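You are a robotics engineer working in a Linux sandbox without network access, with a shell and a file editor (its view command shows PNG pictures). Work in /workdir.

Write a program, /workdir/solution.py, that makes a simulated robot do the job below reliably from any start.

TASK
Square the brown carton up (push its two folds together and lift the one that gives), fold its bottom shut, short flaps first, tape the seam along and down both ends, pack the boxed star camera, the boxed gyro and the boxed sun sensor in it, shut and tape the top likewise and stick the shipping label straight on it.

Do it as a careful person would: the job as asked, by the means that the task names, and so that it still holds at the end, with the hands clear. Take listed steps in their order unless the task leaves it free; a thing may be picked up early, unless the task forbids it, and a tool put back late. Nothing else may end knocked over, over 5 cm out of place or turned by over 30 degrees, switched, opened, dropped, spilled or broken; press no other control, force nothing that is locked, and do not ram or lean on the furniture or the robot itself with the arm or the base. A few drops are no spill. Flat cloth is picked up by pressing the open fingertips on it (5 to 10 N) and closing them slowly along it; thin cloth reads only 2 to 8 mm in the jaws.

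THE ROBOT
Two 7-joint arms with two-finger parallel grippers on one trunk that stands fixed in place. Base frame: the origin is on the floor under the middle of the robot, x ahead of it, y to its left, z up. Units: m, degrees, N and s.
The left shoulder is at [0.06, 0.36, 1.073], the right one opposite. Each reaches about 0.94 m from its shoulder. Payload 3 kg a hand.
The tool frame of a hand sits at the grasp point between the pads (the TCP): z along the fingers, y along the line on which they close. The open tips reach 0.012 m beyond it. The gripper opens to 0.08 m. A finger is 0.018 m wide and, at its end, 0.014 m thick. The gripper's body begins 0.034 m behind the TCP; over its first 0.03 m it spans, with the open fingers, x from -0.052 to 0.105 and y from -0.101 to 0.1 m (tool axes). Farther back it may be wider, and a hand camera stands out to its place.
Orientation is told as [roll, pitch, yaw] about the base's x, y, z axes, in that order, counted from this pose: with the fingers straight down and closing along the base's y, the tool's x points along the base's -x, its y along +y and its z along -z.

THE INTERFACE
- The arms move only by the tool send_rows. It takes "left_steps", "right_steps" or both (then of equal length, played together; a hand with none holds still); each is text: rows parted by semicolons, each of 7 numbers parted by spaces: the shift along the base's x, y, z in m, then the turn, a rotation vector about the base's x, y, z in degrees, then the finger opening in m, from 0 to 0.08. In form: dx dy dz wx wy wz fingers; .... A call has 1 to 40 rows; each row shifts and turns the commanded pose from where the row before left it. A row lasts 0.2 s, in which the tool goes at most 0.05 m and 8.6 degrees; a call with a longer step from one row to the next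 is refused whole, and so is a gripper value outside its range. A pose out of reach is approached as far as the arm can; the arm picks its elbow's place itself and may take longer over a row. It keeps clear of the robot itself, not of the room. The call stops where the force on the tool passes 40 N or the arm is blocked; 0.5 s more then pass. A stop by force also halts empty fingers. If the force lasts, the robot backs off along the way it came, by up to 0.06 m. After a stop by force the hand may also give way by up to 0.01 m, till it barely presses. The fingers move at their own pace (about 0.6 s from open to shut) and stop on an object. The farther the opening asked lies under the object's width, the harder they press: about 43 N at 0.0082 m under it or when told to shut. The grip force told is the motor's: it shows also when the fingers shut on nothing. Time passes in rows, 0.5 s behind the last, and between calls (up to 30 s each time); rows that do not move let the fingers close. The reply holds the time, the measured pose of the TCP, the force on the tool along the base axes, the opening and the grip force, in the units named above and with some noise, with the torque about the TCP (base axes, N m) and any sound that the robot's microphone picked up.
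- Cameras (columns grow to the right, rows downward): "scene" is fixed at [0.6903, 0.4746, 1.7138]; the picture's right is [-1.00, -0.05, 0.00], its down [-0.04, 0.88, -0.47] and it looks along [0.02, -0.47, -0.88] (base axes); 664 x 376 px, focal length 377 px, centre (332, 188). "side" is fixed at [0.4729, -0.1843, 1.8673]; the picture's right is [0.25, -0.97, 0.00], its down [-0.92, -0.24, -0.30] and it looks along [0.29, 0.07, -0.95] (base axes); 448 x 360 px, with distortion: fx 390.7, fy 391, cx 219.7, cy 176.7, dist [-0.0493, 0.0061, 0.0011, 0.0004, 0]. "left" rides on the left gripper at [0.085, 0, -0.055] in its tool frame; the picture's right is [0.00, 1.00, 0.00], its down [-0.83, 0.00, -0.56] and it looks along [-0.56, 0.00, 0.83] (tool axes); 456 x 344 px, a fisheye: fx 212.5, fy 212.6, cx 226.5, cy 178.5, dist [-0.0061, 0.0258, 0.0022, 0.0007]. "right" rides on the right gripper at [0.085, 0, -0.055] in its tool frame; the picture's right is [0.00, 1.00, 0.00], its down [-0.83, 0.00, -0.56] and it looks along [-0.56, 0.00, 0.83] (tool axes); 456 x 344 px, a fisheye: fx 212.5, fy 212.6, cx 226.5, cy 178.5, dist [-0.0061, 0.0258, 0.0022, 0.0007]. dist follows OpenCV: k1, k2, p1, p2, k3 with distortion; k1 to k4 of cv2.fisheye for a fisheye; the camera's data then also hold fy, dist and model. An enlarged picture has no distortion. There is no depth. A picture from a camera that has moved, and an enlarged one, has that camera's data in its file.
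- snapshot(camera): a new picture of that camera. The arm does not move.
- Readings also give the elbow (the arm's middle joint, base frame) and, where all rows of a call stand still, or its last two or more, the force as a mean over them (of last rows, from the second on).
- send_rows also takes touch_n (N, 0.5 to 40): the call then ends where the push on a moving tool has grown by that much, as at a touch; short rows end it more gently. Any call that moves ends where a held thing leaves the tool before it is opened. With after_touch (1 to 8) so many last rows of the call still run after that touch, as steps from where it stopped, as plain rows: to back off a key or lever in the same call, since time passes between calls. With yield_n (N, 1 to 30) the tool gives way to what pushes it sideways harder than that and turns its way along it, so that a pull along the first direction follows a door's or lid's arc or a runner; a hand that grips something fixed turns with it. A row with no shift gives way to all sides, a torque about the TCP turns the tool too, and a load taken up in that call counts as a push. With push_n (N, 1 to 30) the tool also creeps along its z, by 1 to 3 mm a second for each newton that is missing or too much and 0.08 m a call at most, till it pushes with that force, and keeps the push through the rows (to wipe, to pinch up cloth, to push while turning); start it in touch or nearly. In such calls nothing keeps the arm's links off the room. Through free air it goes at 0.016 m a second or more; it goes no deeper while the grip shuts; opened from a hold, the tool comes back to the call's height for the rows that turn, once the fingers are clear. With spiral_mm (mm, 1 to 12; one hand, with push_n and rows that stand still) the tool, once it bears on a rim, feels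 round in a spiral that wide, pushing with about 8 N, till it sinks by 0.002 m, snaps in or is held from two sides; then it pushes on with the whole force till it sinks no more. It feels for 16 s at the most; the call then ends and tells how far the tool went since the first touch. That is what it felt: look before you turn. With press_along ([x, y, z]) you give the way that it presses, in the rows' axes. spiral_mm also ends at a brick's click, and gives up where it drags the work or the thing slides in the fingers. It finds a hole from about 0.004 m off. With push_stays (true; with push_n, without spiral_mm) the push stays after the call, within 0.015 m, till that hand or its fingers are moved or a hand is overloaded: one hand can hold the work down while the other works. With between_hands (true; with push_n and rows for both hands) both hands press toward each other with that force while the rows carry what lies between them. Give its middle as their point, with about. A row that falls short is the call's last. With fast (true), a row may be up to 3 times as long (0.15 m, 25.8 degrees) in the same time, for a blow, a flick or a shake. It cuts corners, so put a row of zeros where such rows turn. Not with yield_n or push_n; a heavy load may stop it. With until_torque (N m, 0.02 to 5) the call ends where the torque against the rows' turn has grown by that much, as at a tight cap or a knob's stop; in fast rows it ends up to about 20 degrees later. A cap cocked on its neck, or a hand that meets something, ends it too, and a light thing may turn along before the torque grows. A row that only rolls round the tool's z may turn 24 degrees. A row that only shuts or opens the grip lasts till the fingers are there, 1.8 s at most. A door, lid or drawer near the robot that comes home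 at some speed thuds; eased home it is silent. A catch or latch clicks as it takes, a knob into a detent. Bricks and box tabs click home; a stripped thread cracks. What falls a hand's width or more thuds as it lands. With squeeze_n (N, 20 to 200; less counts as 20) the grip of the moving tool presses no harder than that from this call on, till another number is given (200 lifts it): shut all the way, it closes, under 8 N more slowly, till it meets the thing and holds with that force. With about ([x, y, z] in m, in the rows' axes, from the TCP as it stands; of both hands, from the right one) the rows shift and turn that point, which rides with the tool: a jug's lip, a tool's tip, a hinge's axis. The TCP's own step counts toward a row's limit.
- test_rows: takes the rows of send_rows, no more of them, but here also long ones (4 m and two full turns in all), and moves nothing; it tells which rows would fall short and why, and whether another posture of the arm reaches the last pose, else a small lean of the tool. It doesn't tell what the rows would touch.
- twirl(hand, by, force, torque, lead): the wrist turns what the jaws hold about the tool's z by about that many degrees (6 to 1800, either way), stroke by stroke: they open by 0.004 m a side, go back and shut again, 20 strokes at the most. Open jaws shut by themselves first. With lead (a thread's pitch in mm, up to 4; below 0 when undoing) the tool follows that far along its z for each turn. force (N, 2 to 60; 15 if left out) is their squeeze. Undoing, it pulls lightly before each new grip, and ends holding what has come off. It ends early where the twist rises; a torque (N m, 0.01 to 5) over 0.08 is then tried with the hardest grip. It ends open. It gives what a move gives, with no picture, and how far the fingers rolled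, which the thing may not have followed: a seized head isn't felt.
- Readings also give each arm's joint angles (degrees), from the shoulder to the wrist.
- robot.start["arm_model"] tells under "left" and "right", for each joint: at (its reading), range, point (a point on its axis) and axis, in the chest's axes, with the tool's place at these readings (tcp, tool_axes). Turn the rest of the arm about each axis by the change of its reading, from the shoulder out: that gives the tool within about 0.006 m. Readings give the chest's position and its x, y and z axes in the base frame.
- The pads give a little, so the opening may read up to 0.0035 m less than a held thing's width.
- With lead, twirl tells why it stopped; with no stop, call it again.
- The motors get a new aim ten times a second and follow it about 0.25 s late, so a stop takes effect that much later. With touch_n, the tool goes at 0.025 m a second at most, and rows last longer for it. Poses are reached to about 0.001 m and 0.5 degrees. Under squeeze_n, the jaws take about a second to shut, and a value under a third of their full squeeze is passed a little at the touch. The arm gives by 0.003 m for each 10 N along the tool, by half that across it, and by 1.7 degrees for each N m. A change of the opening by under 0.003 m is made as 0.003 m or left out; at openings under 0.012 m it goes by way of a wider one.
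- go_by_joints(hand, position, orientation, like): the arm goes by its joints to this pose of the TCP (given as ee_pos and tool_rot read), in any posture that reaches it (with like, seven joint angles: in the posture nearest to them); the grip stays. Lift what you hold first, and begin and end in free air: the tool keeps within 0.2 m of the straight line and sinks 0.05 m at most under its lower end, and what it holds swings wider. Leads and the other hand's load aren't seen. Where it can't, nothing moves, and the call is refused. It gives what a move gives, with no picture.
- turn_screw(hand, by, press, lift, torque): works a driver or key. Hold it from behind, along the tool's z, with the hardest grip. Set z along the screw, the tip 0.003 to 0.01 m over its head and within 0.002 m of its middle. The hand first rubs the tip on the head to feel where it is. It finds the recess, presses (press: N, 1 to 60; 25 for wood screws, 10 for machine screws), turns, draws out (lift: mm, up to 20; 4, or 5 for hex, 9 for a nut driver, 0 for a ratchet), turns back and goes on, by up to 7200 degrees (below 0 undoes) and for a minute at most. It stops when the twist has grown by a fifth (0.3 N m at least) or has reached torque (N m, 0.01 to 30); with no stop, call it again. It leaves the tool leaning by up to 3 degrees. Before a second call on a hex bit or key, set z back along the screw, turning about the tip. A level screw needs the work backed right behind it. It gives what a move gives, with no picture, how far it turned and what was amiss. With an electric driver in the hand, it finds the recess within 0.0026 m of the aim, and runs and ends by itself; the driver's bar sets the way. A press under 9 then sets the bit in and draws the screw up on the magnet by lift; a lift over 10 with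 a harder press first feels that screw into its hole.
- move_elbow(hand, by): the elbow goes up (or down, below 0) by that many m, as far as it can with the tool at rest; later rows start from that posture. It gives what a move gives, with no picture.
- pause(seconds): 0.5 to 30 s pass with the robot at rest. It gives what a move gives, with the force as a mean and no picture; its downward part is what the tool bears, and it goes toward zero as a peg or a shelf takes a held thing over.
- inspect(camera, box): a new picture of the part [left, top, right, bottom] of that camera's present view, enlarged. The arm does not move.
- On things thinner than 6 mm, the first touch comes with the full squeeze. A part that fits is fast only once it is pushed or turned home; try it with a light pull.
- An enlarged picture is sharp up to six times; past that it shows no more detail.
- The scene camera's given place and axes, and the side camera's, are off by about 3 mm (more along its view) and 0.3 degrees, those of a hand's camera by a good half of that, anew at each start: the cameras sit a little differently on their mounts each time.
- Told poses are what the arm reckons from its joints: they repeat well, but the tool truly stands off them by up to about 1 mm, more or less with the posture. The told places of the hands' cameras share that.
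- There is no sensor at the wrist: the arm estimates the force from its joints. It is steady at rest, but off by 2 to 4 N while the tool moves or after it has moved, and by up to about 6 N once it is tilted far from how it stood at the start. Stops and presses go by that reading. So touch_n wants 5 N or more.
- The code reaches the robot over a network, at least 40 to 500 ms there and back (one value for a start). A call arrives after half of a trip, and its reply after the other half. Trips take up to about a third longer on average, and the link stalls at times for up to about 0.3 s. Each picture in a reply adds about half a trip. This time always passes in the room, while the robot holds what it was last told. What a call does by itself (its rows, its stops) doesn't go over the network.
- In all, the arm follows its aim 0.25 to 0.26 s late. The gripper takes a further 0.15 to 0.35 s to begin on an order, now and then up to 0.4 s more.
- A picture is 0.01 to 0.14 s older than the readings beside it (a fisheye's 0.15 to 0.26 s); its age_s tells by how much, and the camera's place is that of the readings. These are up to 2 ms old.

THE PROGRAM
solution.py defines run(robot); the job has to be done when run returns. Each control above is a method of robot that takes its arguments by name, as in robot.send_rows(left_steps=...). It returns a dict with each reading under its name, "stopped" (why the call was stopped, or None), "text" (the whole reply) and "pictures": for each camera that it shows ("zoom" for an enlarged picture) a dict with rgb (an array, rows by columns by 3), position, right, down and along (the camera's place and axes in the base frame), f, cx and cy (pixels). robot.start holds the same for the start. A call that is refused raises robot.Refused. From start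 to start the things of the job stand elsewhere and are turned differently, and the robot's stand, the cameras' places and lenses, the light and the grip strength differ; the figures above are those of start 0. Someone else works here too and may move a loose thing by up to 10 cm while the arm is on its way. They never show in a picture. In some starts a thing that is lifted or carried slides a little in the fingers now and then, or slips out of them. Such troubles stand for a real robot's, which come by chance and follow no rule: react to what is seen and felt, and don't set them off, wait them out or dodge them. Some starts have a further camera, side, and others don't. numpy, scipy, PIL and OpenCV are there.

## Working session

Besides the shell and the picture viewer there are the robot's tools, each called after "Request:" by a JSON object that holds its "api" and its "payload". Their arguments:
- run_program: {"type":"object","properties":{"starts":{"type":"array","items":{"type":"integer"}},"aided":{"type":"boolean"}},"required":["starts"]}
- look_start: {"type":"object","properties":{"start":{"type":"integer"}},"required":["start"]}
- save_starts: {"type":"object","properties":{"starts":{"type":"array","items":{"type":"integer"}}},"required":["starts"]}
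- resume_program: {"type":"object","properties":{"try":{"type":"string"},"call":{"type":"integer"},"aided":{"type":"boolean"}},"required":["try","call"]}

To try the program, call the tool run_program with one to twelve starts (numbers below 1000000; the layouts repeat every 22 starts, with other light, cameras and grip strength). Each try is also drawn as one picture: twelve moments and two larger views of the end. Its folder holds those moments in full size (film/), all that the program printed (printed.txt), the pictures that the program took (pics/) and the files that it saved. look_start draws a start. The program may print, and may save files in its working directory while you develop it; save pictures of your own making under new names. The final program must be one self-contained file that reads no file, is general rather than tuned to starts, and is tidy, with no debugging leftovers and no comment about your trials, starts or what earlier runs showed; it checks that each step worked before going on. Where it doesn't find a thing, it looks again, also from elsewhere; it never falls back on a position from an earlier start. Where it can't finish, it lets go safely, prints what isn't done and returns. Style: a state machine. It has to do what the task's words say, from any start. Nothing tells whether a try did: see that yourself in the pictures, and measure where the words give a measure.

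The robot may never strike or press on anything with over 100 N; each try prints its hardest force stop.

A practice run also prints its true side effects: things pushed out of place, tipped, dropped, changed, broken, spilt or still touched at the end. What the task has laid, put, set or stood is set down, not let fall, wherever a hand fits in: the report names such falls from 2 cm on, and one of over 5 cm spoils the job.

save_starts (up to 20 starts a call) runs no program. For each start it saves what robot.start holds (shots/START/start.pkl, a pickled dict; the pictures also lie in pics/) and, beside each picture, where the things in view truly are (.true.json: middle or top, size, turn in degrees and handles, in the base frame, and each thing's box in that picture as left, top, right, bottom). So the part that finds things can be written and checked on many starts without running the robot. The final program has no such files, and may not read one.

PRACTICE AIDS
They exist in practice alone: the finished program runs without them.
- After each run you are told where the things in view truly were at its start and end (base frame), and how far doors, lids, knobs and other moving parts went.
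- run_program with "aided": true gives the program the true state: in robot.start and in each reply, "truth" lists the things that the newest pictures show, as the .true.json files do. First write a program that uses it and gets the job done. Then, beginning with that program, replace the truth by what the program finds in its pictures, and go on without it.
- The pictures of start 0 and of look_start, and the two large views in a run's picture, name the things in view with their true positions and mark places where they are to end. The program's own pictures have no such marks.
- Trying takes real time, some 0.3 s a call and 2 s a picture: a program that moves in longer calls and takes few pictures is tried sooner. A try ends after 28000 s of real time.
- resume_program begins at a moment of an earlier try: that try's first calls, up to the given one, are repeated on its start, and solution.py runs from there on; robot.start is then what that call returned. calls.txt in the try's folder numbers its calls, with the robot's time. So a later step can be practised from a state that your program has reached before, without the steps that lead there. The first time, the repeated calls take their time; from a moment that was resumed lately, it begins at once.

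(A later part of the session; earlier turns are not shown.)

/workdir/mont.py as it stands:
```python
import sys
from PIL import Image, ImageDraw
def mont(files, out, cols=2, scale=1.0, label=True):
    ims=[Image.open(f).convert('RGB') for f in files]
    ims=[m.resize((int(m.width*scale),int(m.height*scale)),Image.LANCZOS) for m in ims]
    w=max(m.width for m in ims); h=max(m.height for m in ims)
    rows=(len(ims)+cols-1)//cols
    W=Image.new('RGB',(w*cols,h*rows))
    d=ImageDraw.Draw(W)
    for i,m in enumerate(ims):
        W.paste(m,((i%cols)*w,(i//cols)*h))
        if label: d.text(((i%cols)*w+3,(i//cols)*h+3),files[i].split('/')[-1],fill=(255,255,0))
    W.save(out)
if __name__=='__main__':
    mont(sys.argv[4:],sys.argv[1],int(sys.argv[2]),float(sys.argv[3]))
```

```bash
cd /workdir && cut -c1-230 runs/045_start1/log.txt | grep -v "snap " | sed -n '/STATE tape/,$p'; grep -A1 "find \(lying\|bottom\)" runs/045_start1/log.txt | grep find | cut -c1-330
```

```text
STATE tape call 67 t=132 wall=206
 [68 136s] travel:1094 send | R [ 0.7837 -0.3362 0.9288] F[1 1 2] g0.0501 q[-1 40 4 82 -3 58 4]
    find tape gun: [ 0.7914 -0.3194  1.125 ] fits [(0.99, 0.83)] truth: red tape gun [0.79, -0.32, 0.769] y0.0 t0
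 [70 137s] take:1163 send | R [ 0.7558 -0.3367 0.8138] F[ 0 -1 1] g0.0501 q[-1 45 3 91 -3 44 3]
 [71 139s] take:1164 send | R [ 0.7562 -0.3367 0.7693] F[ 2 -2 1] g0.0501 q[-1 50 3 89 -3 41 3]
 [72 140s] take:1165 send | R [ 0.7561 -0.3366 0.7691] F[ 2 -1 1] g0.0219 q[-1 50 3 89 -4 41 3]
    slip tape gun Fit(x=array([-0.0414, -0.0035, -4.    ]), match=0.9831742160583473, seen=0.8474137013539559) truth: red tape gun [0.79, -0.319, 0.769] y1.0 t0
 [74 142s] take:1173 send | R [ 0.7558 -0.3361 0.7939] F[ 1 -2 -4] g0.0219 q[-1 47 3 90 -3 43 3]
 [75 147s] travel:1094 send | L [0.5731 0.0343 1.0553] F[ 2 1 -1] g0.0396 q[ 17 1 15 130 -21 21 32] | R [ 0.8132 -0.2015 1.1594] F[ 3 -2 -3] g0.0219 q[-23 35 30 85 84 65 92]
 [76 149s] tape:1479 go_b | R [ 0.8123 -0.2017 1.1603] F[ 2 -2 -4] g0.0219 q[-43 47 61 86 63 50 96]
    slip tape gun Fit(x=array([-0.0418, -0.0033, -4.    ]), match=0.9647492707912143, seen=0.8265624545420813) truth: red tape gun [0.81, -0.201, 1.122] y162.0 t90
 [78 150s] tape:1486 send | L [0.573 0.0342 0.9956] F[ 1 -1 -1] g0.0396 q[ 18 8 12 131 -33 14 42]
 [79 152s] tape:1487 send | L [0.5736 0.035 0.9398] F[1 3 9] g0.0387 q[ 23 14 5 130 -48 8 56]
 [80 153s] tape:1488 send | L [0.5736 0.0347 0.9384] F[-1 3 17] g0.0384 q[ 24 15 4 130 -50 8 57]
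 [81 155s] tape:1489 send | L [0.5735 0.0343 0.9382] F[-1 1 19] g0.0384 q[ 24 15 4 130 -50 9 58] | R [ 0.8951 -0.0713 1.0104] F[ 2 -1 -3] g0.0219 q[-11 75 51 50 54 48 97]
 [82 157s] tape:1490 send | L [0.573 0.0336 0.9408] F[1 1 5] g0.0393 q[ 24 14 4 130 -50 9 57] | R [ 0.8772 -0.0665 1.0101] F[ 4 -1 -3] g0.0219 q[-16 71 53 60 58 44 92]
 TEXT heard: rip / stopped in row 1 (right hand): the force on the tool changed by as much as was asked; the commanded pose now lies on the row's line, as far along as the tool got
 [83 158s] tape:1494 send | L [0.5729 0.0333 0.9378] F[-4 5 22] g0.0387 q[ 24 15 4 130 -50 9 57] | R [ 0.8764 -0.0656 1.0108] F[ 8 -4 -2] g0.0219 q[-16 71 53 60 58 44 91]
 [84 161s] tape:1495 send | L [0.5729 0.0331 0.9377] F[-4 5 22] g0.0387 q[ 24 15 4 130 -50 9 57] | R [ 0.8753 -0.0643 1.058 ] F[ 5 -3 -2] g0.0222 q[-16 67 54 61 58 44 95]
 TEXT heard: rip
 [85 164s] tape:1496 send | L [0.5727 0.0328 0.9377] F[-4 4 21] g0.0387 q[ 24 15 4 130 -50 9 57] | R [ 0.8489 -0.0574 1.0783] F[11 -5 6] g0.0231 q[-21 62 57 72 62 39 86]
 [86 168s] tape:1497 send | L [0.5711 0.0333 0.9376] F[-7 3 21] g0.0387 q[ 24 14 4 130 -49 9 57] | R [ 0.7003 -0.0111 1.1005] F[16 -7 -3] g0.0363 q[-40 54 79 105 82 22 40]
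 [87 172s] tape:1498 send | L [0.6384 0.0794 0.9435] F[0 1 2] g0.0795 q[-33 44 59 107 5 47 -94]
 TEXT heard: snap, thud, thud
 [88 174s] tape:1500 send | L [0.6385 0.0783 0.9237] F[-1 2 -1] g0.0795 q[-32 45 57 107 5 46 -95] | R [ 0.6956 -0.0052 1.1002] F[ 3 -2 -4] g0.0219 q[-40 54 79 106 82 23 44]
 [89 178s] tape:1501 send | L [0.6384 0.0783 0.9239] F[-1 -2 -2] g0.0795 q[-32 45 57 107 5 46 -95] | R [0.3998 0.0887 1.0139] F[ 3 -1 -5] g0.0219 q[-39 27 83 144 145 49 -74]
 [90 182s] tape:1502 send | L [0.6384 0.0785 0.9239] F[0 0 0] g0.0795 q[-32 45 57 107 5 46 -95] | R [0.353 0.1039 0.9554] F[ 2 -2 -1] g0.0219 q[-21 28 68 147 151 59 -96]
 [91 184s] tape:1503 send | L [0.6384 0.0784 0.9238] F[0 2 1] g0.0795 q[-32 45 57 107 5 46 -95] | R [0.3677 0.1 0.9561] F[ 3 -3 -1] g0.0219 q[-22 28 67 146 148 58 -96]
 [92 186s] tape:1504 send | L [0.6385 0.0784 0.9238] F[-2 1 0] g0.0795 q[-32 45 57 107 5 46 -95] | R [0.3673 0.1 0.9143] F[ 3 -2 -2] g0.0219 q[ -15 36 58 144 145 61 -101]
 [93 189s] tape:1505 send | L [0.6385 0.0784 0.9239] F[0 0 0] g0.0795 q[-32 45 57 107 5 46 -95] | R [0.458 0.0702 1.0314] F[ 2 -2 -4] g0.0219 q[-44 39 84 137 136 38 -41]
 [94 190s] tape:1506 send | L [0.6384 0.0784 0.9238] F[ 0 0 -1] g0.0795 q[-32 45 57 107 5 46 -95] | R [0.4234 0.0816 1.039 ] F[ 2 -2 -1] g0.0219 q[-45 36 88 140 142 40 -44]
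 [95 192s] tape:1507 send | L [0.6386 0.0784 0.9238] F[ 1 1 -1] g0.0795 q[-32 45 57 107 5 46 -95] | R [0.424 0.0806 1.1862] F[ 3 0 -3] g0.0219 q[-61 39 114 132 147 20 -39]
 [96 193s] tape:1508 send | L [0.6686 0.1734 0.9931] F[-1 -3 0] g0.0795 q[-42 41 60 102 6 60 -99]
STATE put_gun_back call 96 t=193 wall=344
 [97 197s] travel:1094 send | L [0.5493 0.4201 1.0969] F[1 0 0] g0.0795 q[-72 -22 60 126 20 67 -22]
 [98 203s] travel:1094 send | R [ 0.7535 -0.3347 0.7926] F[ 3 -1 -5] g0.0219 q[-22 52 29 90 -32 47 19]
    slip tape gun Fit(x=array([-0.0382, -0.01  ,  0.125 ]), match=0.9870582698382112, seen=0.8483786833465715) truth: red tape gun [0.803, -0.317, 0.79] y1.0 t7
 [100 204s] set_down:1191 send | R [ 0.7577 -0.3342 0.7743] F[ 3 -2 -1] g0.0219 q[-23 54 29 91 -36 40 22]
 [101 205s] set_down:1192 send | R [ 0.7571 -0.3351 0.7652] F[ 3 -2 -1] g0.0219 q[-22 54 28 91 -36 39 22]
 TEXT stopped in row 1 (right hand): the force on the tool changed by as much as was asked; the commanded pose now lies on the row's line, as far along as the tool got
 [102 208s] set_down:1195 send | R [ 0.7572 -0.3358 0.765 ] F[ 4 -1 0] g0.0498 q[-22 54 28 91 -36 40 22]
 [103 209s] put_on_table:1203 send | R [ 0.7575 -0.3355 0.855 ] F[ 0 -1 0] g0.0498 q[-25 45 32 94 -31 46 19]
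STATE check_tape call 103 t=209 wall=375
 [104 212s] travel:1094 send | L [0.5642 0.2225 1.1401] F[ 0 -1 -1] g0.0795 q[-49 -18 56 120 26 68 -71] | R [ 0.5641 -0.206 1.1394] F[ 2 -2 1] g0.0798 q[-51 -19 60 119 26 68 -70]
 [105 215s] look_from:1099 go_b | L [0.5635 0.2224 1.1393] F[ 2 0 -1] g0.0795 q[ 6 -10 6 121 10 64 -60]
 [106 217s] look_from:1099 go_b | R [ 0.5641 -0.2056 1.1392] F[ 2 -4 0] g0.0798 q[ 7 -9 7 120 10 64 -58]
    find bottom: None fits [(0.0, 0.0, [1.033, -0.222, 46.125, 90.0, 90.0, 90.0, 179.812, 123.562])] truth: brown carton [0.742, 0.243, 0.133] y-146.0 t126
    find bottom: None fits [(0.0, 0.0, [1.088, 0.121, 102.625, -89.812, 90.0, 90.0, 177.938, 177.188])] truth: brown carton [0.742, 0.243, 0.133] y-146.0 t126
 [109 221s] travel:1094 send | L [0.6784 0.2548 1.1246] F[-1 1 0] g0.0795 q[ 3 12 3 95 13 73 -94] | R [ 0.679 -0.2383 1.1244] F[ 3 -1 1] g0.0798 q[ 4 13 4 94 12 73 -93]
    find bottom: None fits [(0.57, 0.55, [0.382, -0.383, 86.312, 89.594, 90.0, -3.75, 132.188, 166.125])] truth: brown carton [0.742, 0.243, 0.133] y-146.0 t126
    find bottom: None fits [(0.0, 0.0, [0.69, 0.017, 0.062, 90.031, 90.0, 90.0, 180.0, 180.0])] truth: brown carton [0.742, 0.243, 0.133] y-146.0 t126
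check_tape: the carton does not stand as it should
    find lying: [ 0.66    0.0225  0.     74.25  ] fits [(0.98, 0.92)] truth: brown carton [0.658, 0.023, 0.742] y-90.0 t0 brown carton inside [0.614, 0.022, 0.818] y-90.0 tNone bb=0.0 rb=-0.0 lb=0.0 bt=0.0 lw=75.9 rt=-0.0 lt=0.0
    find bottom: [ 0.6639  0.02    1.     -2.4375  1.875   3.75    1.6875 18.375 ] fits [(0.98, 0.8)] truth: brown carton [0.585, 0.024, 0.866] y-89.0 t90 brown carton inside [0.661, 0.025, 0.911] y-89.0 tNone rb=-0.0 lb=0.0 fb=0.2 lw=85.7 bb=0.0 rt=-0.0 lt=0.0 ft=0.1
    find bottom: [ 0.665   0.023   1.125  -0.8125 90.     90.      1.3125 -1.5   ] fits [(0.98, 0.81)] truth: brown carton [0.585, 0.023, 0.866] y-89.0 t90 brown carton inside [0.662, 0.024, 0.911] y-89.0 tNone lb=89.7 fb=0.2 rb=92.7 lw=89.1 bb=0.0 lt=0.0 rt=-0.0 ft=0.8
    find bottom: [ 0.649   0.0024 72.25   -2.625  90.     90.     -0.1875 -2.625 ] fits [(0.98, 0.85)] truth: brown carton [0.619, -0.072, 0.866] y-18.0 t90 brown carton inside [0.643, 0.001, 0.911] y-18.0 tNone fb=-1.2 bb=0.0 lb=89.6 lw=87.4 rb=92.7 ft=0.7 lt=0.0 bt=0.4
    find bottom: [ 0.6495  0.0084 72.125  -1.0625 90.     90.     52.75   61.75  ] fits [(0.99, 0.92)] truth: brown carton [0.622, -0.067, 0.866] y-18.0 t90 brown carton inside [0.645, 0.006, 0.911] y-18.0 tNone fb=51.4 bb=51.0 lb=89.7 lw=87.4 rb=92.6 ft=0.8 lt=0.0 bt=0.6
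    find bottom: None fits [(0.0, 0.0, [1.033, -0.222, 46.125, 90.0, 90.0, 90.0, 179.812, 123.562])] truth: brown carton [0.742, 0.243, 0.133] y-146.0 t126
    find bottom: None fits [(0.0, 0.0, [1.088, 0.121, 102.625, -89.812, 90.0, 90.0, 177.938, 177.188])] truth: brown carton [0.742, 0.243, 0.133] y-146.0 t126
    find bottom: None fits [(0.57, 0.55, [0.382, -0.383, 86.312, 89.594, 90.0, -3.75, 132.188, 166.125])] truth: brown carton [0.742, 0.243, 0.133] y-146.0 t126
    find bottom: None fits [(0.0, 0.0, [0.69, 0.017, 0.062, 90.031, 90.0, 90.0, 180.0, 180.0])] truth: brown carton [0.742, 0.243, 0.133] y-146.0 t126
```

```bash
cd /workdir && cut -c1-230 runs/045_start4/log.txt | grep -v "snap " | tail -14; cut -c1-330 runs/045_start17/log.txt | grep -v "snap " | tail -13; cat runs/045_start1/printed.txt | head -30
```

```text
 [4 8s] travel:1094 send | R [ 0.5498 -0.4201 1.1003] F[ 0 -1 -1] g0.0801 q[ 1 -11 -8 126 -2 64 -6]
 [5 11s] travel:1094 send | L [0.7063 0.2902 0.8641] F[ 1 -3 0] g0.0738 q[ 7 32 1 107 -24 40 4]
    find gyro: [  0.7065   0.2883 -28.125    0.74  ] fits [(0.94, 0.89)] truth: gyro [0.706, 0.288, 0.76] y153.0 t0
 [7 12s] take:1163 send | L [0.7056 0.2883 0.8187] F[ 0 0 -1] g0.0738 q[ 7 36 1 107 -27 34 2]
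 [8 14s] take:1164 send | L [0.7062 0.2889 0.7745] F[ 2 -1 -1] g0.0738 q[ 8 42 0 105 -28 30 4]
 [9 16s] take:1165 send | L [0.7063 0.2884 0.7745] F[2 0 0] g0.0553 q[ 8 42 0 105 -28 31 3]
    slip gyro Fit(x=array([-0.0054,  0.0154, -5.    ]), match=0.920234111805741, seen=0.9169492614322998) truth: gyro [0.707, 0.29, 0.76] y152.0 t0
 [11 18s] take:1173 send | L [0.7059 0.2885 0.799 ] F[ 0 -2 -2] g0.0546 q[ 7 39 0 106 -27 32 2]
 [12 22s] travel:1094 send | L [0.579 0.5507 0.7999] F[-1 -2 -1] g0.0546 q[-23 28 3 126 -3 26 -63]
    slip gyro Fit(x=array([-0.0029,  0.0084, -1.5   ]), match=0.94801654838734, seen=0.8683736220948841) truth: gyro [0.578, 0.549, 0.784] y135.0 t13
 [14 24s] set_down:1191 send | L [0.5822 0.5484 0.7814] F[ 0 -2 1] g0.0546 q[-26 31 6 126 0 22 -66]
 [15 25s] set_down:1192 send | L [0.5818 0.5483 0.7796] F[ 0 -3 -1] g0.0542 q[-26 31 6 126 0 22 -67]
 TEXT stopped in row 1 (left hand): the force on the tool changed by as much as was asked; the commanded pose now lies on the row's line, as far along as the tool got
make_room: the gyro has met something
    find leaflet: [ 1.086  -0.165  -0.9375] fits [(0.62, 0.5), (0.62, 0.3), (0.46, 0.2), (0.61, 0.5)] truth: 
STATE make_room call 3 t=2 wall=7
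 [4 7s] travel:1094 send | L [0.5498 0.4204 1.1 ] F[0 0 0] g0.0799 q[ 2 -11 -8 126 -2 64 -6]
 [5 12s] travel:1094 send | R [ 0.9108 -0.1444 0.8645] F[ 0 -2 1] g0.0799 q[ 14 66 4 59 58 14 108]
    find gyro: [  0.9232  -0.1356 120.       0.74  ] fits [(0.98, 0.93)] truth: gyro [0.923, -0.138, 0.76] y120.0 t0
 [7 13s] take:1163 send | R [ 0.9061 -0.1351 0.8242] F[ 2 -1 0] g0.0799 q[ 20 73 0 55 56 2 109]
 [8 16s] take:1164 send | R [ 0.9109 -0.1445 0.7741] F[0 0 0] g0.0799 q[ 15 81 4 45 57 10 111]
 [9 17s] take:1165 send | R [ 0.911 -0.1441 0.7743] F[ 0 -1 0] g0.0749 q[ 15 81 4 45 57 10 111]
    slip gyro Fit(x=array([-0.001,  0.002, -1.5  ]), match=0.9905412749571175, seen=0.8397930612949698) truth: gyro [0.923, -0.138, 0.76] y120.0 t0
 [11 19s] take:1173 send | R [ 0.9102 -0.1447 0.7987] F[ 1 -1 -1] g0.0749 q[ 14 76 5 51 58 9 110]
 [12 22s] travel:1094 send | R [ 0.7186 -0.2496 1.069 ] F[ 2 0 -2] g0.0749 q[ 7 10 6 119 75 13 94]
  REFUSED go_by_joints: it found no way there; nothing moved
make_room: it found no way there; nothing moved
last state check_tape t=221
check_tape: the carton does not stand as it should
```

```bash
cd /workdir && cat src/2_vision.py; ls runs/045_start0/pics/*right.png | tr '\n' ' '
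```

```text
# ---------------------------------------------------------------- seeing

def ramp(x, middle, width):
    return np.clip((x - middle) / width + 0.5, 0, 1)


class Picture:
    """One picture of a hand camera, with a map from 0 to 1 for each colour of interest."""

    def __init__(self, data, hidden, white=None):
        self.rgb = cv2.GaussianBlur(np.asarray(data["rgb"], np.float32), (0, 0), 0.6)
        self.eye = np.array(data["position"], float)
        self.axes = nearest_rotation(np.column_stack([data["right"], data["down"], data["along"]]))
        self.focal, self.centre = vec(data["f"], data.get("fy", data["f"])), vec(data["cx"], data["cy"])
        self.fisheye = data.get("model") == "fisheye"
        self.dist = np.array(data["dist"], float) if data.get("dist") is not None else np.zeros(5)
        self.hidden = hidden
        self.white = self.table_colour() if white is None else white
        self.maps = self.colour_maps()

    def project(self, points):
        """Pixel places of points, with the pixels' middles at whole numbers."""
        x, y, z = np.moveaxis((points - self.eye) @ self.axes, -1, 0)
        k, r = self.dist, np.hypot(x, y) + 1e-12
        if self.fisheye:
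            t = np.arctan2(r, z)
            scale = t * (1 + k[0] * t ** 2 + k[1] * t ** 4 + k[2] * t ** 6 + k[3] * t ** 8) / r
        else:
            z = z.clip(1e-3)
            scale = (1 + k[0] * (r / z) ** 2 + k[1] * (r / z) ** 4) / z
        return np.stack([x * scale, y * scale], -1) * self.focal + self.centre - 0.5

    def sample(self, image, points):
        """The image's values at a grid of points, zero outside the picture."""
        uv = self.project(points).astype(np.float32)
        return cv2.remap(image, uv[..., 0], uv[..., 1], cv2.INTER_LINEAR)

    def table_colour(self):
        colours = self.sample(self.rgb, table_grid(0.55, 0.88, -0.55, 0.55, 0.01)).reshape(-1, 3)
        plain = (colours.max(1) > 60) & (colours.min(1) > 0.7 * colours.max(1))
        return np.median(colours[plain], axis=0)

    def colour_maps(self):
        r, g, b = np.moveaxis((self.rgb + 2) / (self.white + 2), -1, 0)
        greenness, warmth = (2 * g - r - b) / (r + g + b), (r - b) / (r + b)
        lit = (self.rgb.max(2) > 12).astype(np.float32)
        maps = {"red": ramp(-greenness, 0.135, 0.1) * (warmth > 0.08),
                "green": ramp(greenness, 0.11, 0.08) * (g > r) * (g > b),
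                "yellow": ramp(greenness, 0.075, 0.05) * (r >= g) * (warmth > 0.12),
                "blue": ramp(-warmth, 0.21, 0.1) * (b > g)}
        vivid = cv2.dilate(np.max(list(maps.values()), axis=0).astype(np.float32), np.ones((3, 3)))
        maps["card"] = ramp(warmth, 0.12, 0.08) * (1 - vivid)
        maps["dark"] = ramp(-(r + g + b) / 3, -0.62, 0.2) * ramp(-warmth, -0.03, 0.06) * (1 - vivid)
        maps["paper"] = 1 - ramp(warmth, 0.11, 0.08) * (1 - maps["red"])
        maps = {name: (m * lit).astype(np.float32) for name, m in maps.items()}
        for name in ("green", "yellow", "blue"):
            maps[name] = filled(maps[name])
        maps["vivid"] = np.max([maps[name] for name in ("red", "green", "yellow", "blue")], axis=0)
        maps["lit"], maps["warmth"] = cv2.erode(lit, np.ones((5, 5))), warmth.astype(np.float32)
        return maps

    def spots(self, colour, height, least_area, most_area=1.0, hidden=()):
        """Places of the colour's patches over the table, taken to lie at this height, the largest first."""
        step = 0.004
        grid = table_grid(0.46, 1.1, -0.72, 0.66, step) + UP * height
        patches = (self.sample(self.maps[colour], grid) > 0.5) & ~hits(self.eye, grid, [*self.hidden, *hidden])
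        _, _, stats, middles = cv2.connectedComponentsWithStats(patches.astype(np.uint8))
        areas = stats[1:, cv2.CC_STAT_AREA] * step ** 2
        return [grid[int(middles[1 + i, 1]), int(middles[1 + i, 0]), :2] for i in np.argsort(-areas)
                if least_area <= areas[i] <= most_area]


def table_grid(x0, x1, y0, y1, step):
    x, y = np.meshgrid(np.arange(x0, x1, step), np.arange(y0, y1, step))
    return np.stack([x, y, np.full_like(x, TABLE)], -1)


def filled(colour_map):
    """The map with each patch filled out to its convex outline, so that a box's white sticker counts too."""
    patches = cv2.morphologyEx((colour_map > 0.5).astype(np.uint8), cv2.MORPH_CLOSE, np.ones((3, 3)))
    inside = np.zeros_like(patches)
    for outline in cv2.findContours(patches, cv2.RETR_EXTERNAL, cv2.CHAIN_APPROX_SIMPLE)[0]:
        cv2.fillConvexPoly(inside, cv2.convexHull(outline), 1)
    return np.maximum(colour_map, cv2.erode(inside, np.ones((3, 3))))


def hits(eye, points, blocks, margin=0.003):
    """Whether the rays from the eye through the points meet any of the blocks."""
    hit = np.zeros(points.shape[:-1], bool)
    rays = (points - eye).astype(np.float32)
    for b in blocks:
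        origin, per = (eye - b.centre) @ b.R, 1 / (rays @ b.R.astype(np.float32) + 1e-9)
        middle, span = -origin.astype(np.float32) * per, (b.half + margin).astype(np.float32) * np.abs(per)
        enter, leave = middle - span, middle + span
        enter = np.maximum(np.maximum(enter[..., 0], enter[..., 1]), enter[..., 2])
        hit |= np.minimum(np.minimum(leave[..., 0], leave[..., 1]), leave[..., 2]) > np.maximum(enter, 0)
    return hit


class Window:
    """The part of a picture round a thing, as a pinhole view that scores outlines drawn into it.

    A pixel scores +1 for a colour that it has, -1 for one that it lacks, and 0 where something else is in the way.
    """

    SIZE = 240

    def __init__(self, picture, middle, radius, colours, hidden, decoys):
        distance = np.linalg.norm(middle - picture.eye)
        self.eye, self.axes = picture.eye, axes_from((middle - picture.eye) / distance, picture.axes[:, 1] + 1e-3)
        reach = min(radius / np.sqrt(max(distance ** 2 - radius ** 2, 1e-6)), 1.5)
        self.focal = self.SIZE / 2 / reach
        self.pixel = distance / self.focal
        u, v = np.meshgrid(*[np.arange(self.SIZE) - self.SIZE / 2] * 2)
        points = self.eye + np.stack([u, v, np.full_like(u, self.focal)], -1) @ self.axes.T * self.pixel

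        def covered(blocks):
            coarse = hits(self.eye, points[::2, ::2], blocks).astype(np.uint8)
            return cv2.resize(cv2.dilate(coarse, np.ones((2, 2))), u.shape, interpolation=cv2.INTER_NEAREST) > 0

        known = (picture.sample(picture.maps["lit"], points) > 0.9) & ~covered(picture.hidden + hidden)
        vivid, decoy = picture.sample(picture.maps["vivid"], points), covered(decoys)
        self.scores = {}
        for colour in colours:
            has = picture.sample(picture.maps[colour], points)
            score = (2 * has - 1) * known * (1 - (vivid - has).clip(0))
            score[decoy] = score[decoy].clip(None, 0)
            self.scores[colour] = cv2.GaussianBlur(score.astype(np.float32), (0, 0), 1.0)

    def masks(self, parts):
        """Where each colour shows when the convex parts are painted in their order."""
        seen = (np.vstack([points for _, points in parts]) - self.eye) @ self.axes
        uv = (seen[:, :2] / seen[:, 2:].clip(0.01) * self.focal + self.SIZE / 2).clip(-2000, 2000)
        uv, first = np.rint(uv * 16).astype(np.int32), 0
        canvas, numbers = np.zeros((self.SIZE, self.SIZE), np.uint8), {c: i + 1 for i, c in enumerate(self.scores)}
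        for colour, points in parts:
            cv2.fillConvexPoly(canvas, cv2.convexHull(uv[first:first + len(points)]), numbers.get(colour, 0), shift=4)
            first += len(points)
        return {colour: canvas == number for colour, number in numbers.items()}

    def score(self, parts):
        return sum(self.scores[c][mask].sum() for c, mask in self.masks(parts).items()) * self.pixel ** 2

    def agreement(self, parts):
        """Areas that agree with the outline, that disagree in and just round it, and of the whole outline."""
        right = wrong = whole = 0
        for colour, mask in self.masks(parts).items():
            score = self.scores[colour]
            around = (cv2.dilate(mask.astype(np.uint8), np.ones((21, 21))) > 0) & ~mask
            right += score[mask].clip(0).sum()
            wrong += score[around].clip(0).sum() - score[mask].clip(None, 0).sum()
            whole += mask.sum()
        return vec(right, wrong, whole) * self.pixel ** 2


Fit = namedtuple("Fit", "x match seen")


def climb(value, x, steps, halvings):
    """Pattern search for the greatest value near x."""
    x, steps = np.array(x, float), np.array(steps, float)
    best = value(x)
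    for _ in range(halvings):
        for _ in range(12):
            before = x
            for move in np.diag(steps)[steps > 0]:
                for trial in (x + move, x - move):
                    if (v := value(trial)) > best:
                        x, best = trial, v
                        break
            if x is before:
                break
            if (v := value(2 * x - before)) > best:
                x, best = 2 * x - before, v
        steps = steps / 2
    return best, x


def fit(pictures, shape, guesses, steps, hidden=(), decoys=(), roam=0.04):
    """The parameters with which shape(x), a list of coloured convex parts, best explains the pictures."""
    def windows(xs, margin):
        parts = [part for x in xs for part in shape(x)]
        points = np.vstack([p for _, p in parts])
        middle = (points.min(0) + points.max(0)) / 2
        radius = np.linalg.norm(points - middle, axis=1).max() + margin
        colours = sorted({c for c, _ in parts if c})
        return [Window(p, middle, radius, colours, list(hidden), list(decoys)) for p in pictures]

    def valuer(views, guess):
        def value(x):
            parts = shape(x)
            return sum(w.score(parts) for w in views) - 3e-6 * np.abs((x - guess)[free] / steps[free]).sum()
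        return value

    guesses, steps = np.array(guesses, float), np.array(steps, float)
    free = steps > 0
    views = windows(guesses, roam)
    x = max((climb(valuer(views, g), g, steps, 3) for g in guesses), key=lambda found: found[0])[1]
    views = windows([x], 0.015)
    x = climb(valuer(views, x), x, steps / 4, 5)[1]
    areas = np.array([w.agreement(shape(x)) for w in views])
    right, wrong, _ = areas.sum(0)
    return Fit(x, right / (right + wrong + 1e-9), (areas[:, 0] / (areas[:, 2] + 1e-9)).max())

runs/045_start0/pics/000_right.png runs/045_start0/pics/003_right.png runs/045_start0/pics/041_right.png runs/045_start0/pics/046_right.png runs/045_start0/pics/049_right.png runs/045_start0/pics/058_right.png runs/045_start0/pics/074_right.png runs/045_start0/pics/087_right.png runs/045_start0/pics/097_right.png runs/045_start0/pics/109_right.png runs/045_start0/pics/119_right.png runs/045_start0/pics/122_right.png runs/045_start0/pics/126_right.png runs/045_start0/pics/131_right.png 
```

```bash
cd /workdir && grep -n "def tape" -A62 dev.py | head -150; ls runs | tail -20
```

```text
108:def tape(b,O,M,K):
109-    d=M[:,1]; s=M[:,0]; r=0.012
110-    hp=lambda dz,g=0.04: holdpose(O+d*0.075+up*dz,d,30,g,s)
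111-    h2=lambda dz: holdpose(O+s*0.055+d*0.032+up*dz,s,40,0.08,-d)
112-    G=lambda x,z,al: gunpose(O+d*x+up*z,d,al)
113-    b.go(left=hp(0.12),right=gunpose(O-d*0.1-s*0.15+up*0.1,d,30),quiet=True); b.show('ready')
114-    b.go(left=hp(0.06),quiet=True); b.go(left=hp(0.0),v=0.05,quiet=True); b.go(left=hp(-0.006),v=0.02,quiet=True); rep(b,'hold',K)
115-    hl=hp(-0.006)
116-    def mv(tag,W,**k):
117-        r=b.go(left=hl,right=W,quiet=True,**k); rep(b,tag,K)
118-        p,R=b.meas('right'); c=p+R@ROLLER-O; print('      roller',round(c@d,4),round(c[2],4),round(c@s,4),b.q('right').round(),[l for l in r['text'].split('\n') if 'heard' in l])
119-    mv('wall',[G(-0.16,0.08,30),G(-0.145,-0.05,30)])
120-    mv('touch',G(-0.115,-0.05,30),v=0.02,touch_n=5)
121-    p,R=b.meas('right'); x0=(p+R@ROLLER-O)@d
122-    mv('press',G(x0+0.004,-0.05,30),v=0.02,hold=2)
123-    mv('up',G(x0+0.004,-0.004,30),v=0.03)
124-    mv('corner',[G(x0+0.006,0.006,30),G(x0+0.014,0.008,28),G(-0.1,0.003,25)],v=0.02)
125-    mv('top',[G(-0.06,0.003,15),G(0,0.003,5)],v=0.05)
126-    b.go(left=[hp(0.04),off(hp(0.05),s*0.12),off(h2(0.05),s*0.05),h2(0.01)],quiet=True); hl=h2(-0.009); mv('hold2',G(0,0.003,5),v=0.02)
127-    mv('top',[G(0.05,0.002,-25)],v=0.08); mv('top',[G(0.085,0.001,-55),G(0.104,0.0,-70)],v=0.08)
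128-    mv('c1',[G(0.114,0.011,-74),G(0.128,0.008,-78),G(0.135,-0.003,-82),G(0.134,-0.014,-85)],v=0.03)
129-    mv('in',[G(0.119,-0.014,-85)],v=0.02)
130-    mv('down',[G(0.119,-0.06,-85)],v=0.03)
131-    for al in (-55,-45,-35):
132-        mv(f'tilt{al}',[G(0.120+max(0,(al+45))*0.0004,-0.06,al)],v=0.1,w=25)
133-    mv('pull',G(0.17,-0.05,-35),v=0.06)
134-    mv('away',[G(0.17,0.1,-35)],v=0.15)
135-    b.go(left=[h2(0.02),off(h2(0.06),s*0.1)],quiet=True); rep(b,'free',K)
136-def drag(b,h,O0,a0,O1,a1,e0,half,hz,beta,hy):
137-    """pinch the flap on side e0 (carton frame), leaning out by beta"""
138-    def ps(s,dz=0,g=0.0):
139-        a=a0+(a1-a0)*s; O=O0+(O1-O0)*s; e=rz(a)@e0; d=up*C(beta)+e*S(beta); n=e*C(beta)-up*S(beta)
140-        return (O+e*half+up*hz+n*0.0018+d*(0.066+dz),frame(-d,n*hy),g)
141-    b.go(**{h:ps(0,0.06,0.04)},quiet=True); b.go(**{h:ps(0,0,0.04)},v=0.1,quiet=True)
142-    b.go(**{h:ps(0,0,0)},hold=4,quiet=True); rep(b,'pinch',('top flap',)); b.show('',[h])
143-    b.go(**{h:[ps(s) for s in np.linspace(0,1,9)[1:]]},v=0.1,quiet=True); rep(b,'yawed',('top flap',)); b.show('',[h])
144-    b.go(**{h:ps(1,0,0.04)},hold=3,quiet=True); b.go(**{h:ps(1,0.06,0.04)},quiet=True)
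145-def joints(b,h,p,R,like):
146-    b.upd(b.r.go_by_joints(hand=h,position=[float(x) for x in p],orientation=[float(x) for x in to_rpy(R)],like=[float(x) for x in like])); b.n+=1; b.cmd[h]=(np.array(p,float),R)
147-    with open('/workdir/cmdlog.pkl', 'ab') as f: pickle.dump((b.last['t'], np.r_[b.meas('left')[0], b.meas('right')[0]], b.cmd, b.g), f)
148-def pinchpose(tip,a,p,g,sg=1):
149-    z=a*C(p)-up*S(p); R=frame(z,(up*C(p)+a*S(p))*sg)
150-    return (tip-z*0.012,R,g)
042_start0
042_start1
042_start10
042_start2
042_start3
042_start4
042_start5
042_start6
042_start7
042_start8
042_start9
043_start1
044_start0
044_start1
044_start17
044_start4
045_start0
045_start1
045_start17
045_start4
```

View /workdir/runs/045_start1/film.png

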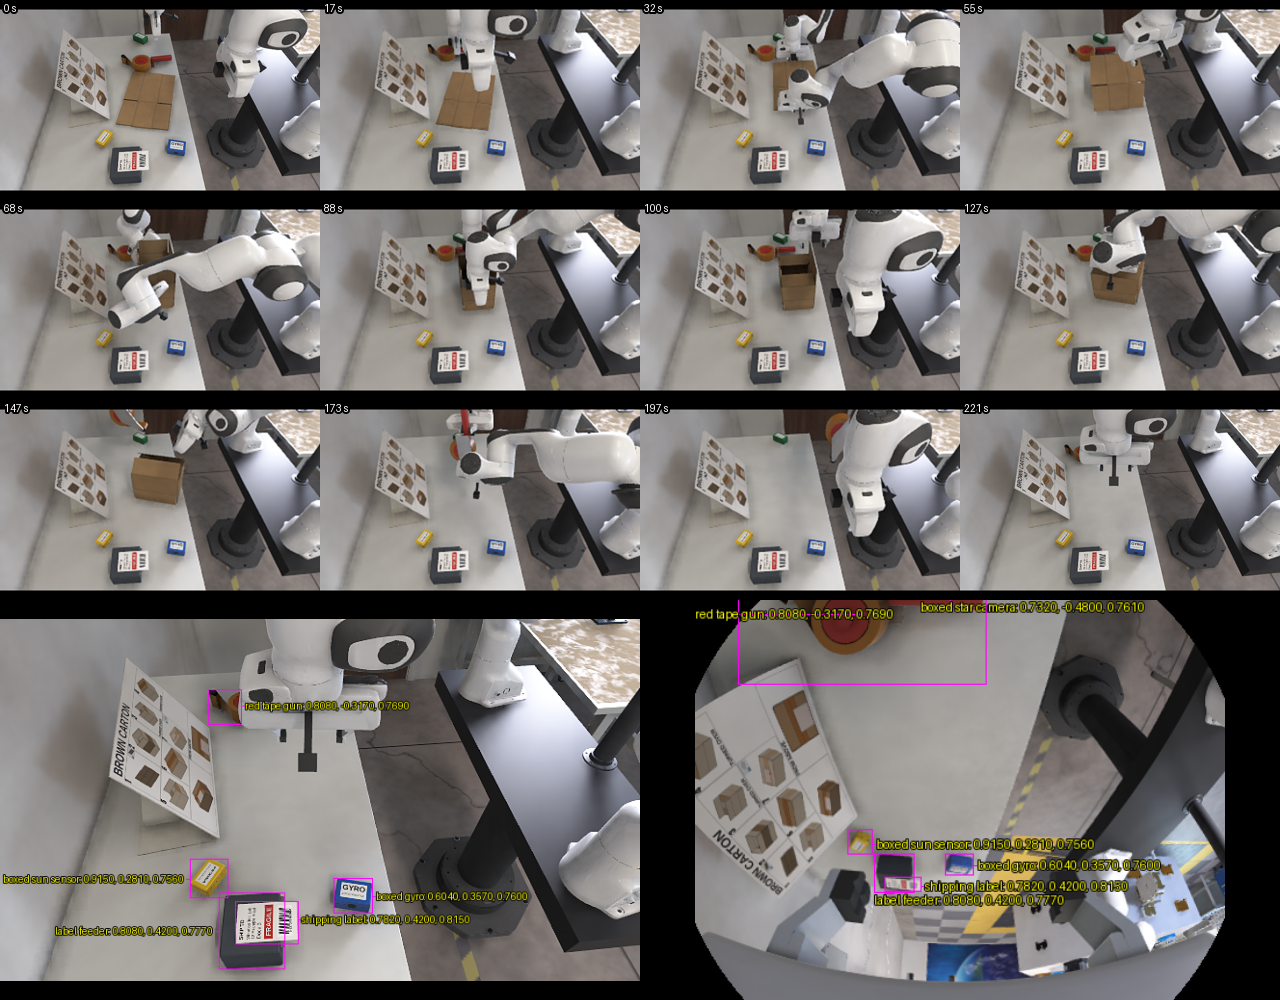

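```bash
cd /workdir && ls runs | grep "^03[4-9]\|^04[01]"; grep -n "" runs/038_start0/printed.txt | cut -c1-260 | head -70; grep -n "ROLLER\b\|def gunpose\|def holdpose" -A3 dev.py | head -40
```

```text
034_start0
035_start0
036_start0
037_start0
038_start0
039_start0
74:def holdpose(P,lean,t,g,yv):
75-    z=-up*C(t)-lean*S(t); R=frame(z,yv)
76-    return (P+up*0.009*abs(R[2,0])-R@A(0,0,0.012),R,g)
77-def gunback(b,G,yaw):
--
118:        p,R=b.meas('right'); c=p+R@ROLLER-O; print('      roller',round(c@d,4),round(c[2],4),round(c@s,4),b.q('right').round(),[l for l in r['text'].split('\n') if 'heard' in l])
119-    mv('wall',[G(-0.16,0.08,30),G(-0.145,-0.05,30)])
120-    mv('touch',G(-0.115,-0.05,30),v=0.02,touch_n=5)
121:    p,R=b.meas('right'); x0=(p+R@ROLLER-O)@d
122-    mv('press',G(x0+0.004,-0.05,30),v=0.02,hold=2)
123-    mv('up',G(x0+0.004,-0.004,30),v=0.03)
124-    mv('corner',[G(x0+0.006,0.006,30),G(x0+0.014,0.008,28),G(-0.1,0.003,25)],v=0.02)
```

```bash
cd /workdir && ls runs/045_start1/pics/*right.png | tr '\n' ' '; python3 mont.py v/a.png 3 1 runs/045_start0/pics/{046,049,126,131}_right.png $(ls runs/045_start1/pics/*right.png | sed -n '10,11p')
```

```text
runs/045_start1/pics/000_right.png runs/045_start1/pics/003_right.png runs/045_start1/pics/006_right.png runs/045_start1/pics/010_right.png runs/045_start1/pics/014_right.png runs/045_start1/pics/023_right.png runs/045_start1/pics/039_right.png runs/045_start1/pics/052_right.png runs/045_start1/pics/063_right.png runs/045_start1/pics/076_right.png runs/045_start1/pics/085_right.png runs/045_start1/pics/088_right.png runs/045_start1/pics/092_right.png runs/045_start1/pics/097_right.png runs/045_start1/pics/124_right.png runs/045_start1/pics/134_right.png runs/045_start1/pics/138_right.png 
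```

```bash
cd /workdir && ls runs/038_start0; cut -c1-240 runs/038_start0/log.txt | head -80; python3 mont.py v/a.png 3 1 runs/045_start0/pics/{046,049,126,131}_right.png runs/045_start1/pics/{092,097}_right.png
```

```text
calls.txt
film
film.png
log.txt
pics
printed.txt
s0.json
s0.png
s1.json
s1.png
s2.json
s2.png
s2_full.json
s2_full.png
s3.json
s3.png
s3_full.json
s3_full.png
s4.json
s4.png
s4_full.json
s4_full.png
solution.py
cmd restored
[2 t=500.9 w=16] ready L p=[0.5858, -0.0225, 0.9804] r=[-0.1, -29.7, -19.9] F=[-1.1, 1.5, 2.9] T=[-0.11, -0.08, -0.02] g=0.0401/0.0 q=[48, 15, -13, 124, -20, 14, 35]
[2 t=500.9 w=16] ready R p=[0.8167, -0.2657, 1.0846] r=[-90.8, 60.4, 159.4] F=[-2.1, 1.6, -7.1] T=[0.07, -0.79, -0.31] g=0.0219/42.8 q=[-47, 53, 59, 88, 61, 53, 90]
5 t505 hold back top flap=90.3 front top flap=90.1 c [0.638, -0.123, 0.792] 160.0 90 | L [0.5861, -0.0233, 0.8595] [-0.6, 1.6, 12.0] | R [0.8168, -0.2659, 1.085] [-1.9, 3.6, -6.2] 
6 t508 wall back top flap=90.3 front top flap=90.1 c [0.638, -0.123, 0.792] 160.0 90 | L [0.5859, -0.0232, 0.8595] [-3.4, 2.2, 13.3] | R [0.9098, -0.1398, 0.9357] [-1.8, -0.3, -7.9] 
      roller -0.1433 -0.0502 0.001 [-13.  83.  49.  41.  52.  54.  95.] []
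7 t510 touch back top flap=87.4 front top flap=87.1 c [0.638, -0.123, 0.792] 160.0 90 | L [0.5859, -0.0232, 0.8624] [-2.9, 1.1, 8.1] | R [0.8894, -0.1329, 0.936] [-0.9, 1.0, -6.0] stopped in row 8 (right hand): the force on the tool changed
      roller -0.124 -0.0518 0.0008 [-19.  78.  52.  56.  56.  49.  88.] ['heard: rip']
8 t512 press back top flap=90.3 front top flap=90.3 c [0.638, -0.123, 0.792] 160.0 90 | L [0.5862, -0.0234, 0.8592] [-7.0, 3.2, 15.6] | R [0.8895, -0.1336, 0.9353] [3.7, -1.3, -7.4] 
      roller -0.1238 -0.052 0.0005 [-19.  78.  52.  56.  56.  49.  88.] []
9 t514 up back top flap=90.3 front top flap=90.3 c [0.638, -0.123, 0.792] 160.0 90 | L [0.5862, -0.0234, 0.8592] [-7.0, 3.0, 15.6] | R [0.8892, -0.1336, 0.9832] [6.5, 0.4, -4.9] 
      roller -0.1223 -0.0031 -0.0013 [-20.  73.  52.  59.  56.  48.  91.] ['heard: rip']
10 t517 corner back top flap=90.3 front top flap=90.3 c [0.638, -0.123, 0.792] 160.0 90 | L [0.5863, -0.0234, 0.8592] [-6.3, 2.5, 14.9] | R [0.8573, -0.1214, 1.0003] [-1.9, 2.6, -0.4] 
      roller -0.0946 0.0088 0.0003 [-26.  67.  56.  73.  61.  43.  83.] ['heard: rip']
11 t522 top back top flap=90.3 front top flap=90.3 c [0.638, -0.123, 0.792] 160.0 90 | L [0.5863, -0.0235, 0.8591] [-5.9, 3.0, 14.5] | R [0.7096, -0.0667, 1.0294] [0.5, 1.2, 5.6] 
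      roller 0.0064 0.0083 0.0006 [-44.  60.  75. 108.  78.  27.  41.] ['heard: rip, rip, rip']
13 t528 hold2 back top flap=90.3 front top flap=90.3 c [0.638, -0.123, 0.792] 160.0 90 | L [0.6554, 0.0195, 0.8593] [-5.7, 1.8, 23.4] | R [0.709, -0.0668, 1.0292] [-2.5, 0.9, 5.9] 
      roller 0.0073 0.0082 0.0005 [-45.  60.  75. 108.  78.  27.  41.] []
14 t531 top back top flap=90.3 front top flap=90.4 c [0.638, -0.123, 0.792] 160.0 90 | L [0.6555, 0.0195, 0.8593] [-5.6, 2.1, 23.8] | R [0.574, -0.0176, 1.0308] [0.8, 2.0, 10.0] 
      roller 0.0469 0.0078 0.0011 [-52.  61.  85. 126. 109.  20. -23.] ['heard: rip, rip']
15 t534 top back top flap=90.3 front top flap=90.4 c [0.638, -0.123, 0.792] 160.0 90 | L [0.6555, 0.0195, 0.8593] [-5.5, 1.1, 23.7] | R [0.4179, 0.038, 0.9406] [-2.2, 1.9, -2.3] 
      roller 0.1037 0.0013 -0.001 [-40.  46.  72. 145. 136.  48. -90.] ['heard: rip, rip']
16 t539 c1 back top flap=90.3 front top flap=90.3 c [0.638, -0.123, 0.792] 160.0 90 | L [0.6556, 0.0195, 0.8593] [-6.1, 2.0, 24.1] | R [0.3724, 0.0548, 0.8818] [-0.5, 2.9, -6.7] 
      roller 0.1349 -0.0179 0.0001 [ -27.   49.   59.  147.  137.   58. -110.] []
17 t540 in back top flap=90.3 front top flap=90.3 c [0.64, -0.123, 0.792] 160.0 90 | L [0.6566, 0.0191, 0.8595] [-0.7, 0.7, 23.1] | R [0.3825, 0.0505, 0.8814] [-9.1, 4.8, -7.2] 
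      roller 0.1243 -0.0195 0.0003 [ -28.   48.   59.  146.  135.   57. -108.] ['heard: rip']
18 t542 down back top flap=90.3 front top flap=90.3 c [0.64, -0.123, 0.792] 160.0 90 | L [0.6567, 0.0191, 0.8595] [-0.1, 0.0, 22.7] | R [0.3826, 0.0505, 0.8355] [-8.8, 3.7, -5.3] 
      roller 0.1241 -0.0651 0.0007 [ -23.   55.   52.  142.  131.   59. -111.] ['heard: rip, snap, rip']
19 t545 tilt-55 back top flap=90.3 front top flap=90.3 c [0.641, -0.124, 0.792] 160.0 90 | L [0.6571, 0.0191, 0.8594] [0.7, -0.3, 22.5] | R [0.4301, 0.033, 0.9171] [-2.6, 2.4, -7.9] 
      roller 0.1235 -0.0634 -0.001 [-39.  51.  68. 142. 131.  46. -75.] ['heard: rip, rip']
20 t546 tilt-45 back top flap=90.3 front top flap=90.3 c [0.641, -0.124, 0.792] 160.0 90 | L [0.6571, 0.0191, 0.8594] [0.5, 0.5, 22.6] | R [0.4526, 0.0247, 0.937] [-3.3, 3.6, -6.3] 
      roller 0.1235 -0.0624 -0.0004 [-43.  52.  72. 141. 129.  42. -62.] []
21 t547 tilt-35 back top flap=90.3 front top flap=90.3 c [0.641, -0.124, 0.792] 160.0 90 | L [0.6571, 0.0191, 0.8594] [0.6, 0.6, 22.7] | R [0.4745, 0.0171, 0.9534] [-6.7, 1.2, -6.4] 
      roller 0.128 -0.061 -0.0 [-46.  55.  75. 138. 126.  37. -51.] ['heard: snap']
22 t548 pull back top flap=90.3 front top flap=90.3 c [0.641, -0.124, 0.792] 160.0 90 | L [0.6571, 0.0191, 0.8594] [0.6, 0.2, 22.4] | R [0.4326, 0.0322, 0.9623] [-0.2, 2.8, -5.9] 
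      roller 0.1725 -0.0521 -0.0007 [-46.  52.  78. 143. 134.  40. -56.] []
23 t550 away back top flap=90.3 front top flap=90.3 c [0.641, -0.124, 0.792] 160.0 90 | L [0.6571, 0.0191, 0.8594] [0.6, 1.4, 22.3] | R [0.4324, 0.0324, 1.1124] [-0.6, 1.1, -7.7] 
      roller 0.1725 0.0981 -0.0006 [-62.  48. 105. 141. 145.  24. -50.] []
24 t552 free back top flap=90.3 front top flap=90.3 c [0.641, -0.124, 0.792] 160.0 90 | L [0.6891, 0.1125, 0.9194] [-0.2, -1.1, 1.3] | R [0.4327, 0.0325, 1.1126] [-1.1, 2.6, -6.3] 
     TEXT: ['hardest press of base, trunk or arm so far: 44 N', 'stops so far: 1']
[38 t=580.5 w=226]  L p=[0.8024, 0.3107, 0.8371] r=[50.3, 0.1, -66.2] F=[-2.0, 0.6, 1.5] T=[-0.13, -0.15, -0.35] g=0.0199/0.0 q=[-1, 45, 5, 94, -106, 23, 32]
     TEXT: ['hardest press of base, trunk or arm so far: 44 N', 'stops so far: 2, the hardest at 40 N', 'stopped in row 1 (left hand): the force on the tool passed its limit at 40 N (the readings are from after the stop); the commanded pose
[41 t=582.7 w=233]  L p=[0.8037, 0.3118, 0.8386] r=[50.8, 0.1, -66.3] F=[-1.5, 1.2, 3.9] T=[-0.26, -0.09, -0.26] g=0.0004/43.0 q=[0, 45, 5, 94, -107, 24, 33]
     STOP: stopped in row 1 (left hand): the force on the tool passed its limit at 40 N (the readings are from after the stop); the commanded pose is now the measured one
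   truth: shipping label: [0.852, 0.332, 0.827] y-67.0 t0; label feeder: [0.867, 0.339, 0.777] y-66.0 t0
     TEXT: ['hardest press of base, trunk or arm so far: 44 N', 'stops so far: 2, the hardest at 40 N']
[44 t=587.6 w=247]  L p=[0.6927, 0.2614, 0.897] r=[51.8, 0.0, -65.9] F=[-1.6, 1.4, 2.1] T=[-0.09, -0.05, -0.26] g=0.0004/43.5 q=[4, 24, 7, 119, -109, 30, 42]
   truth: shipping label: [0.728, 0.276, 0.856] y-66.0 t50; label feeder: [0.867, 0.339, 0.777] y-66.0 t0
```

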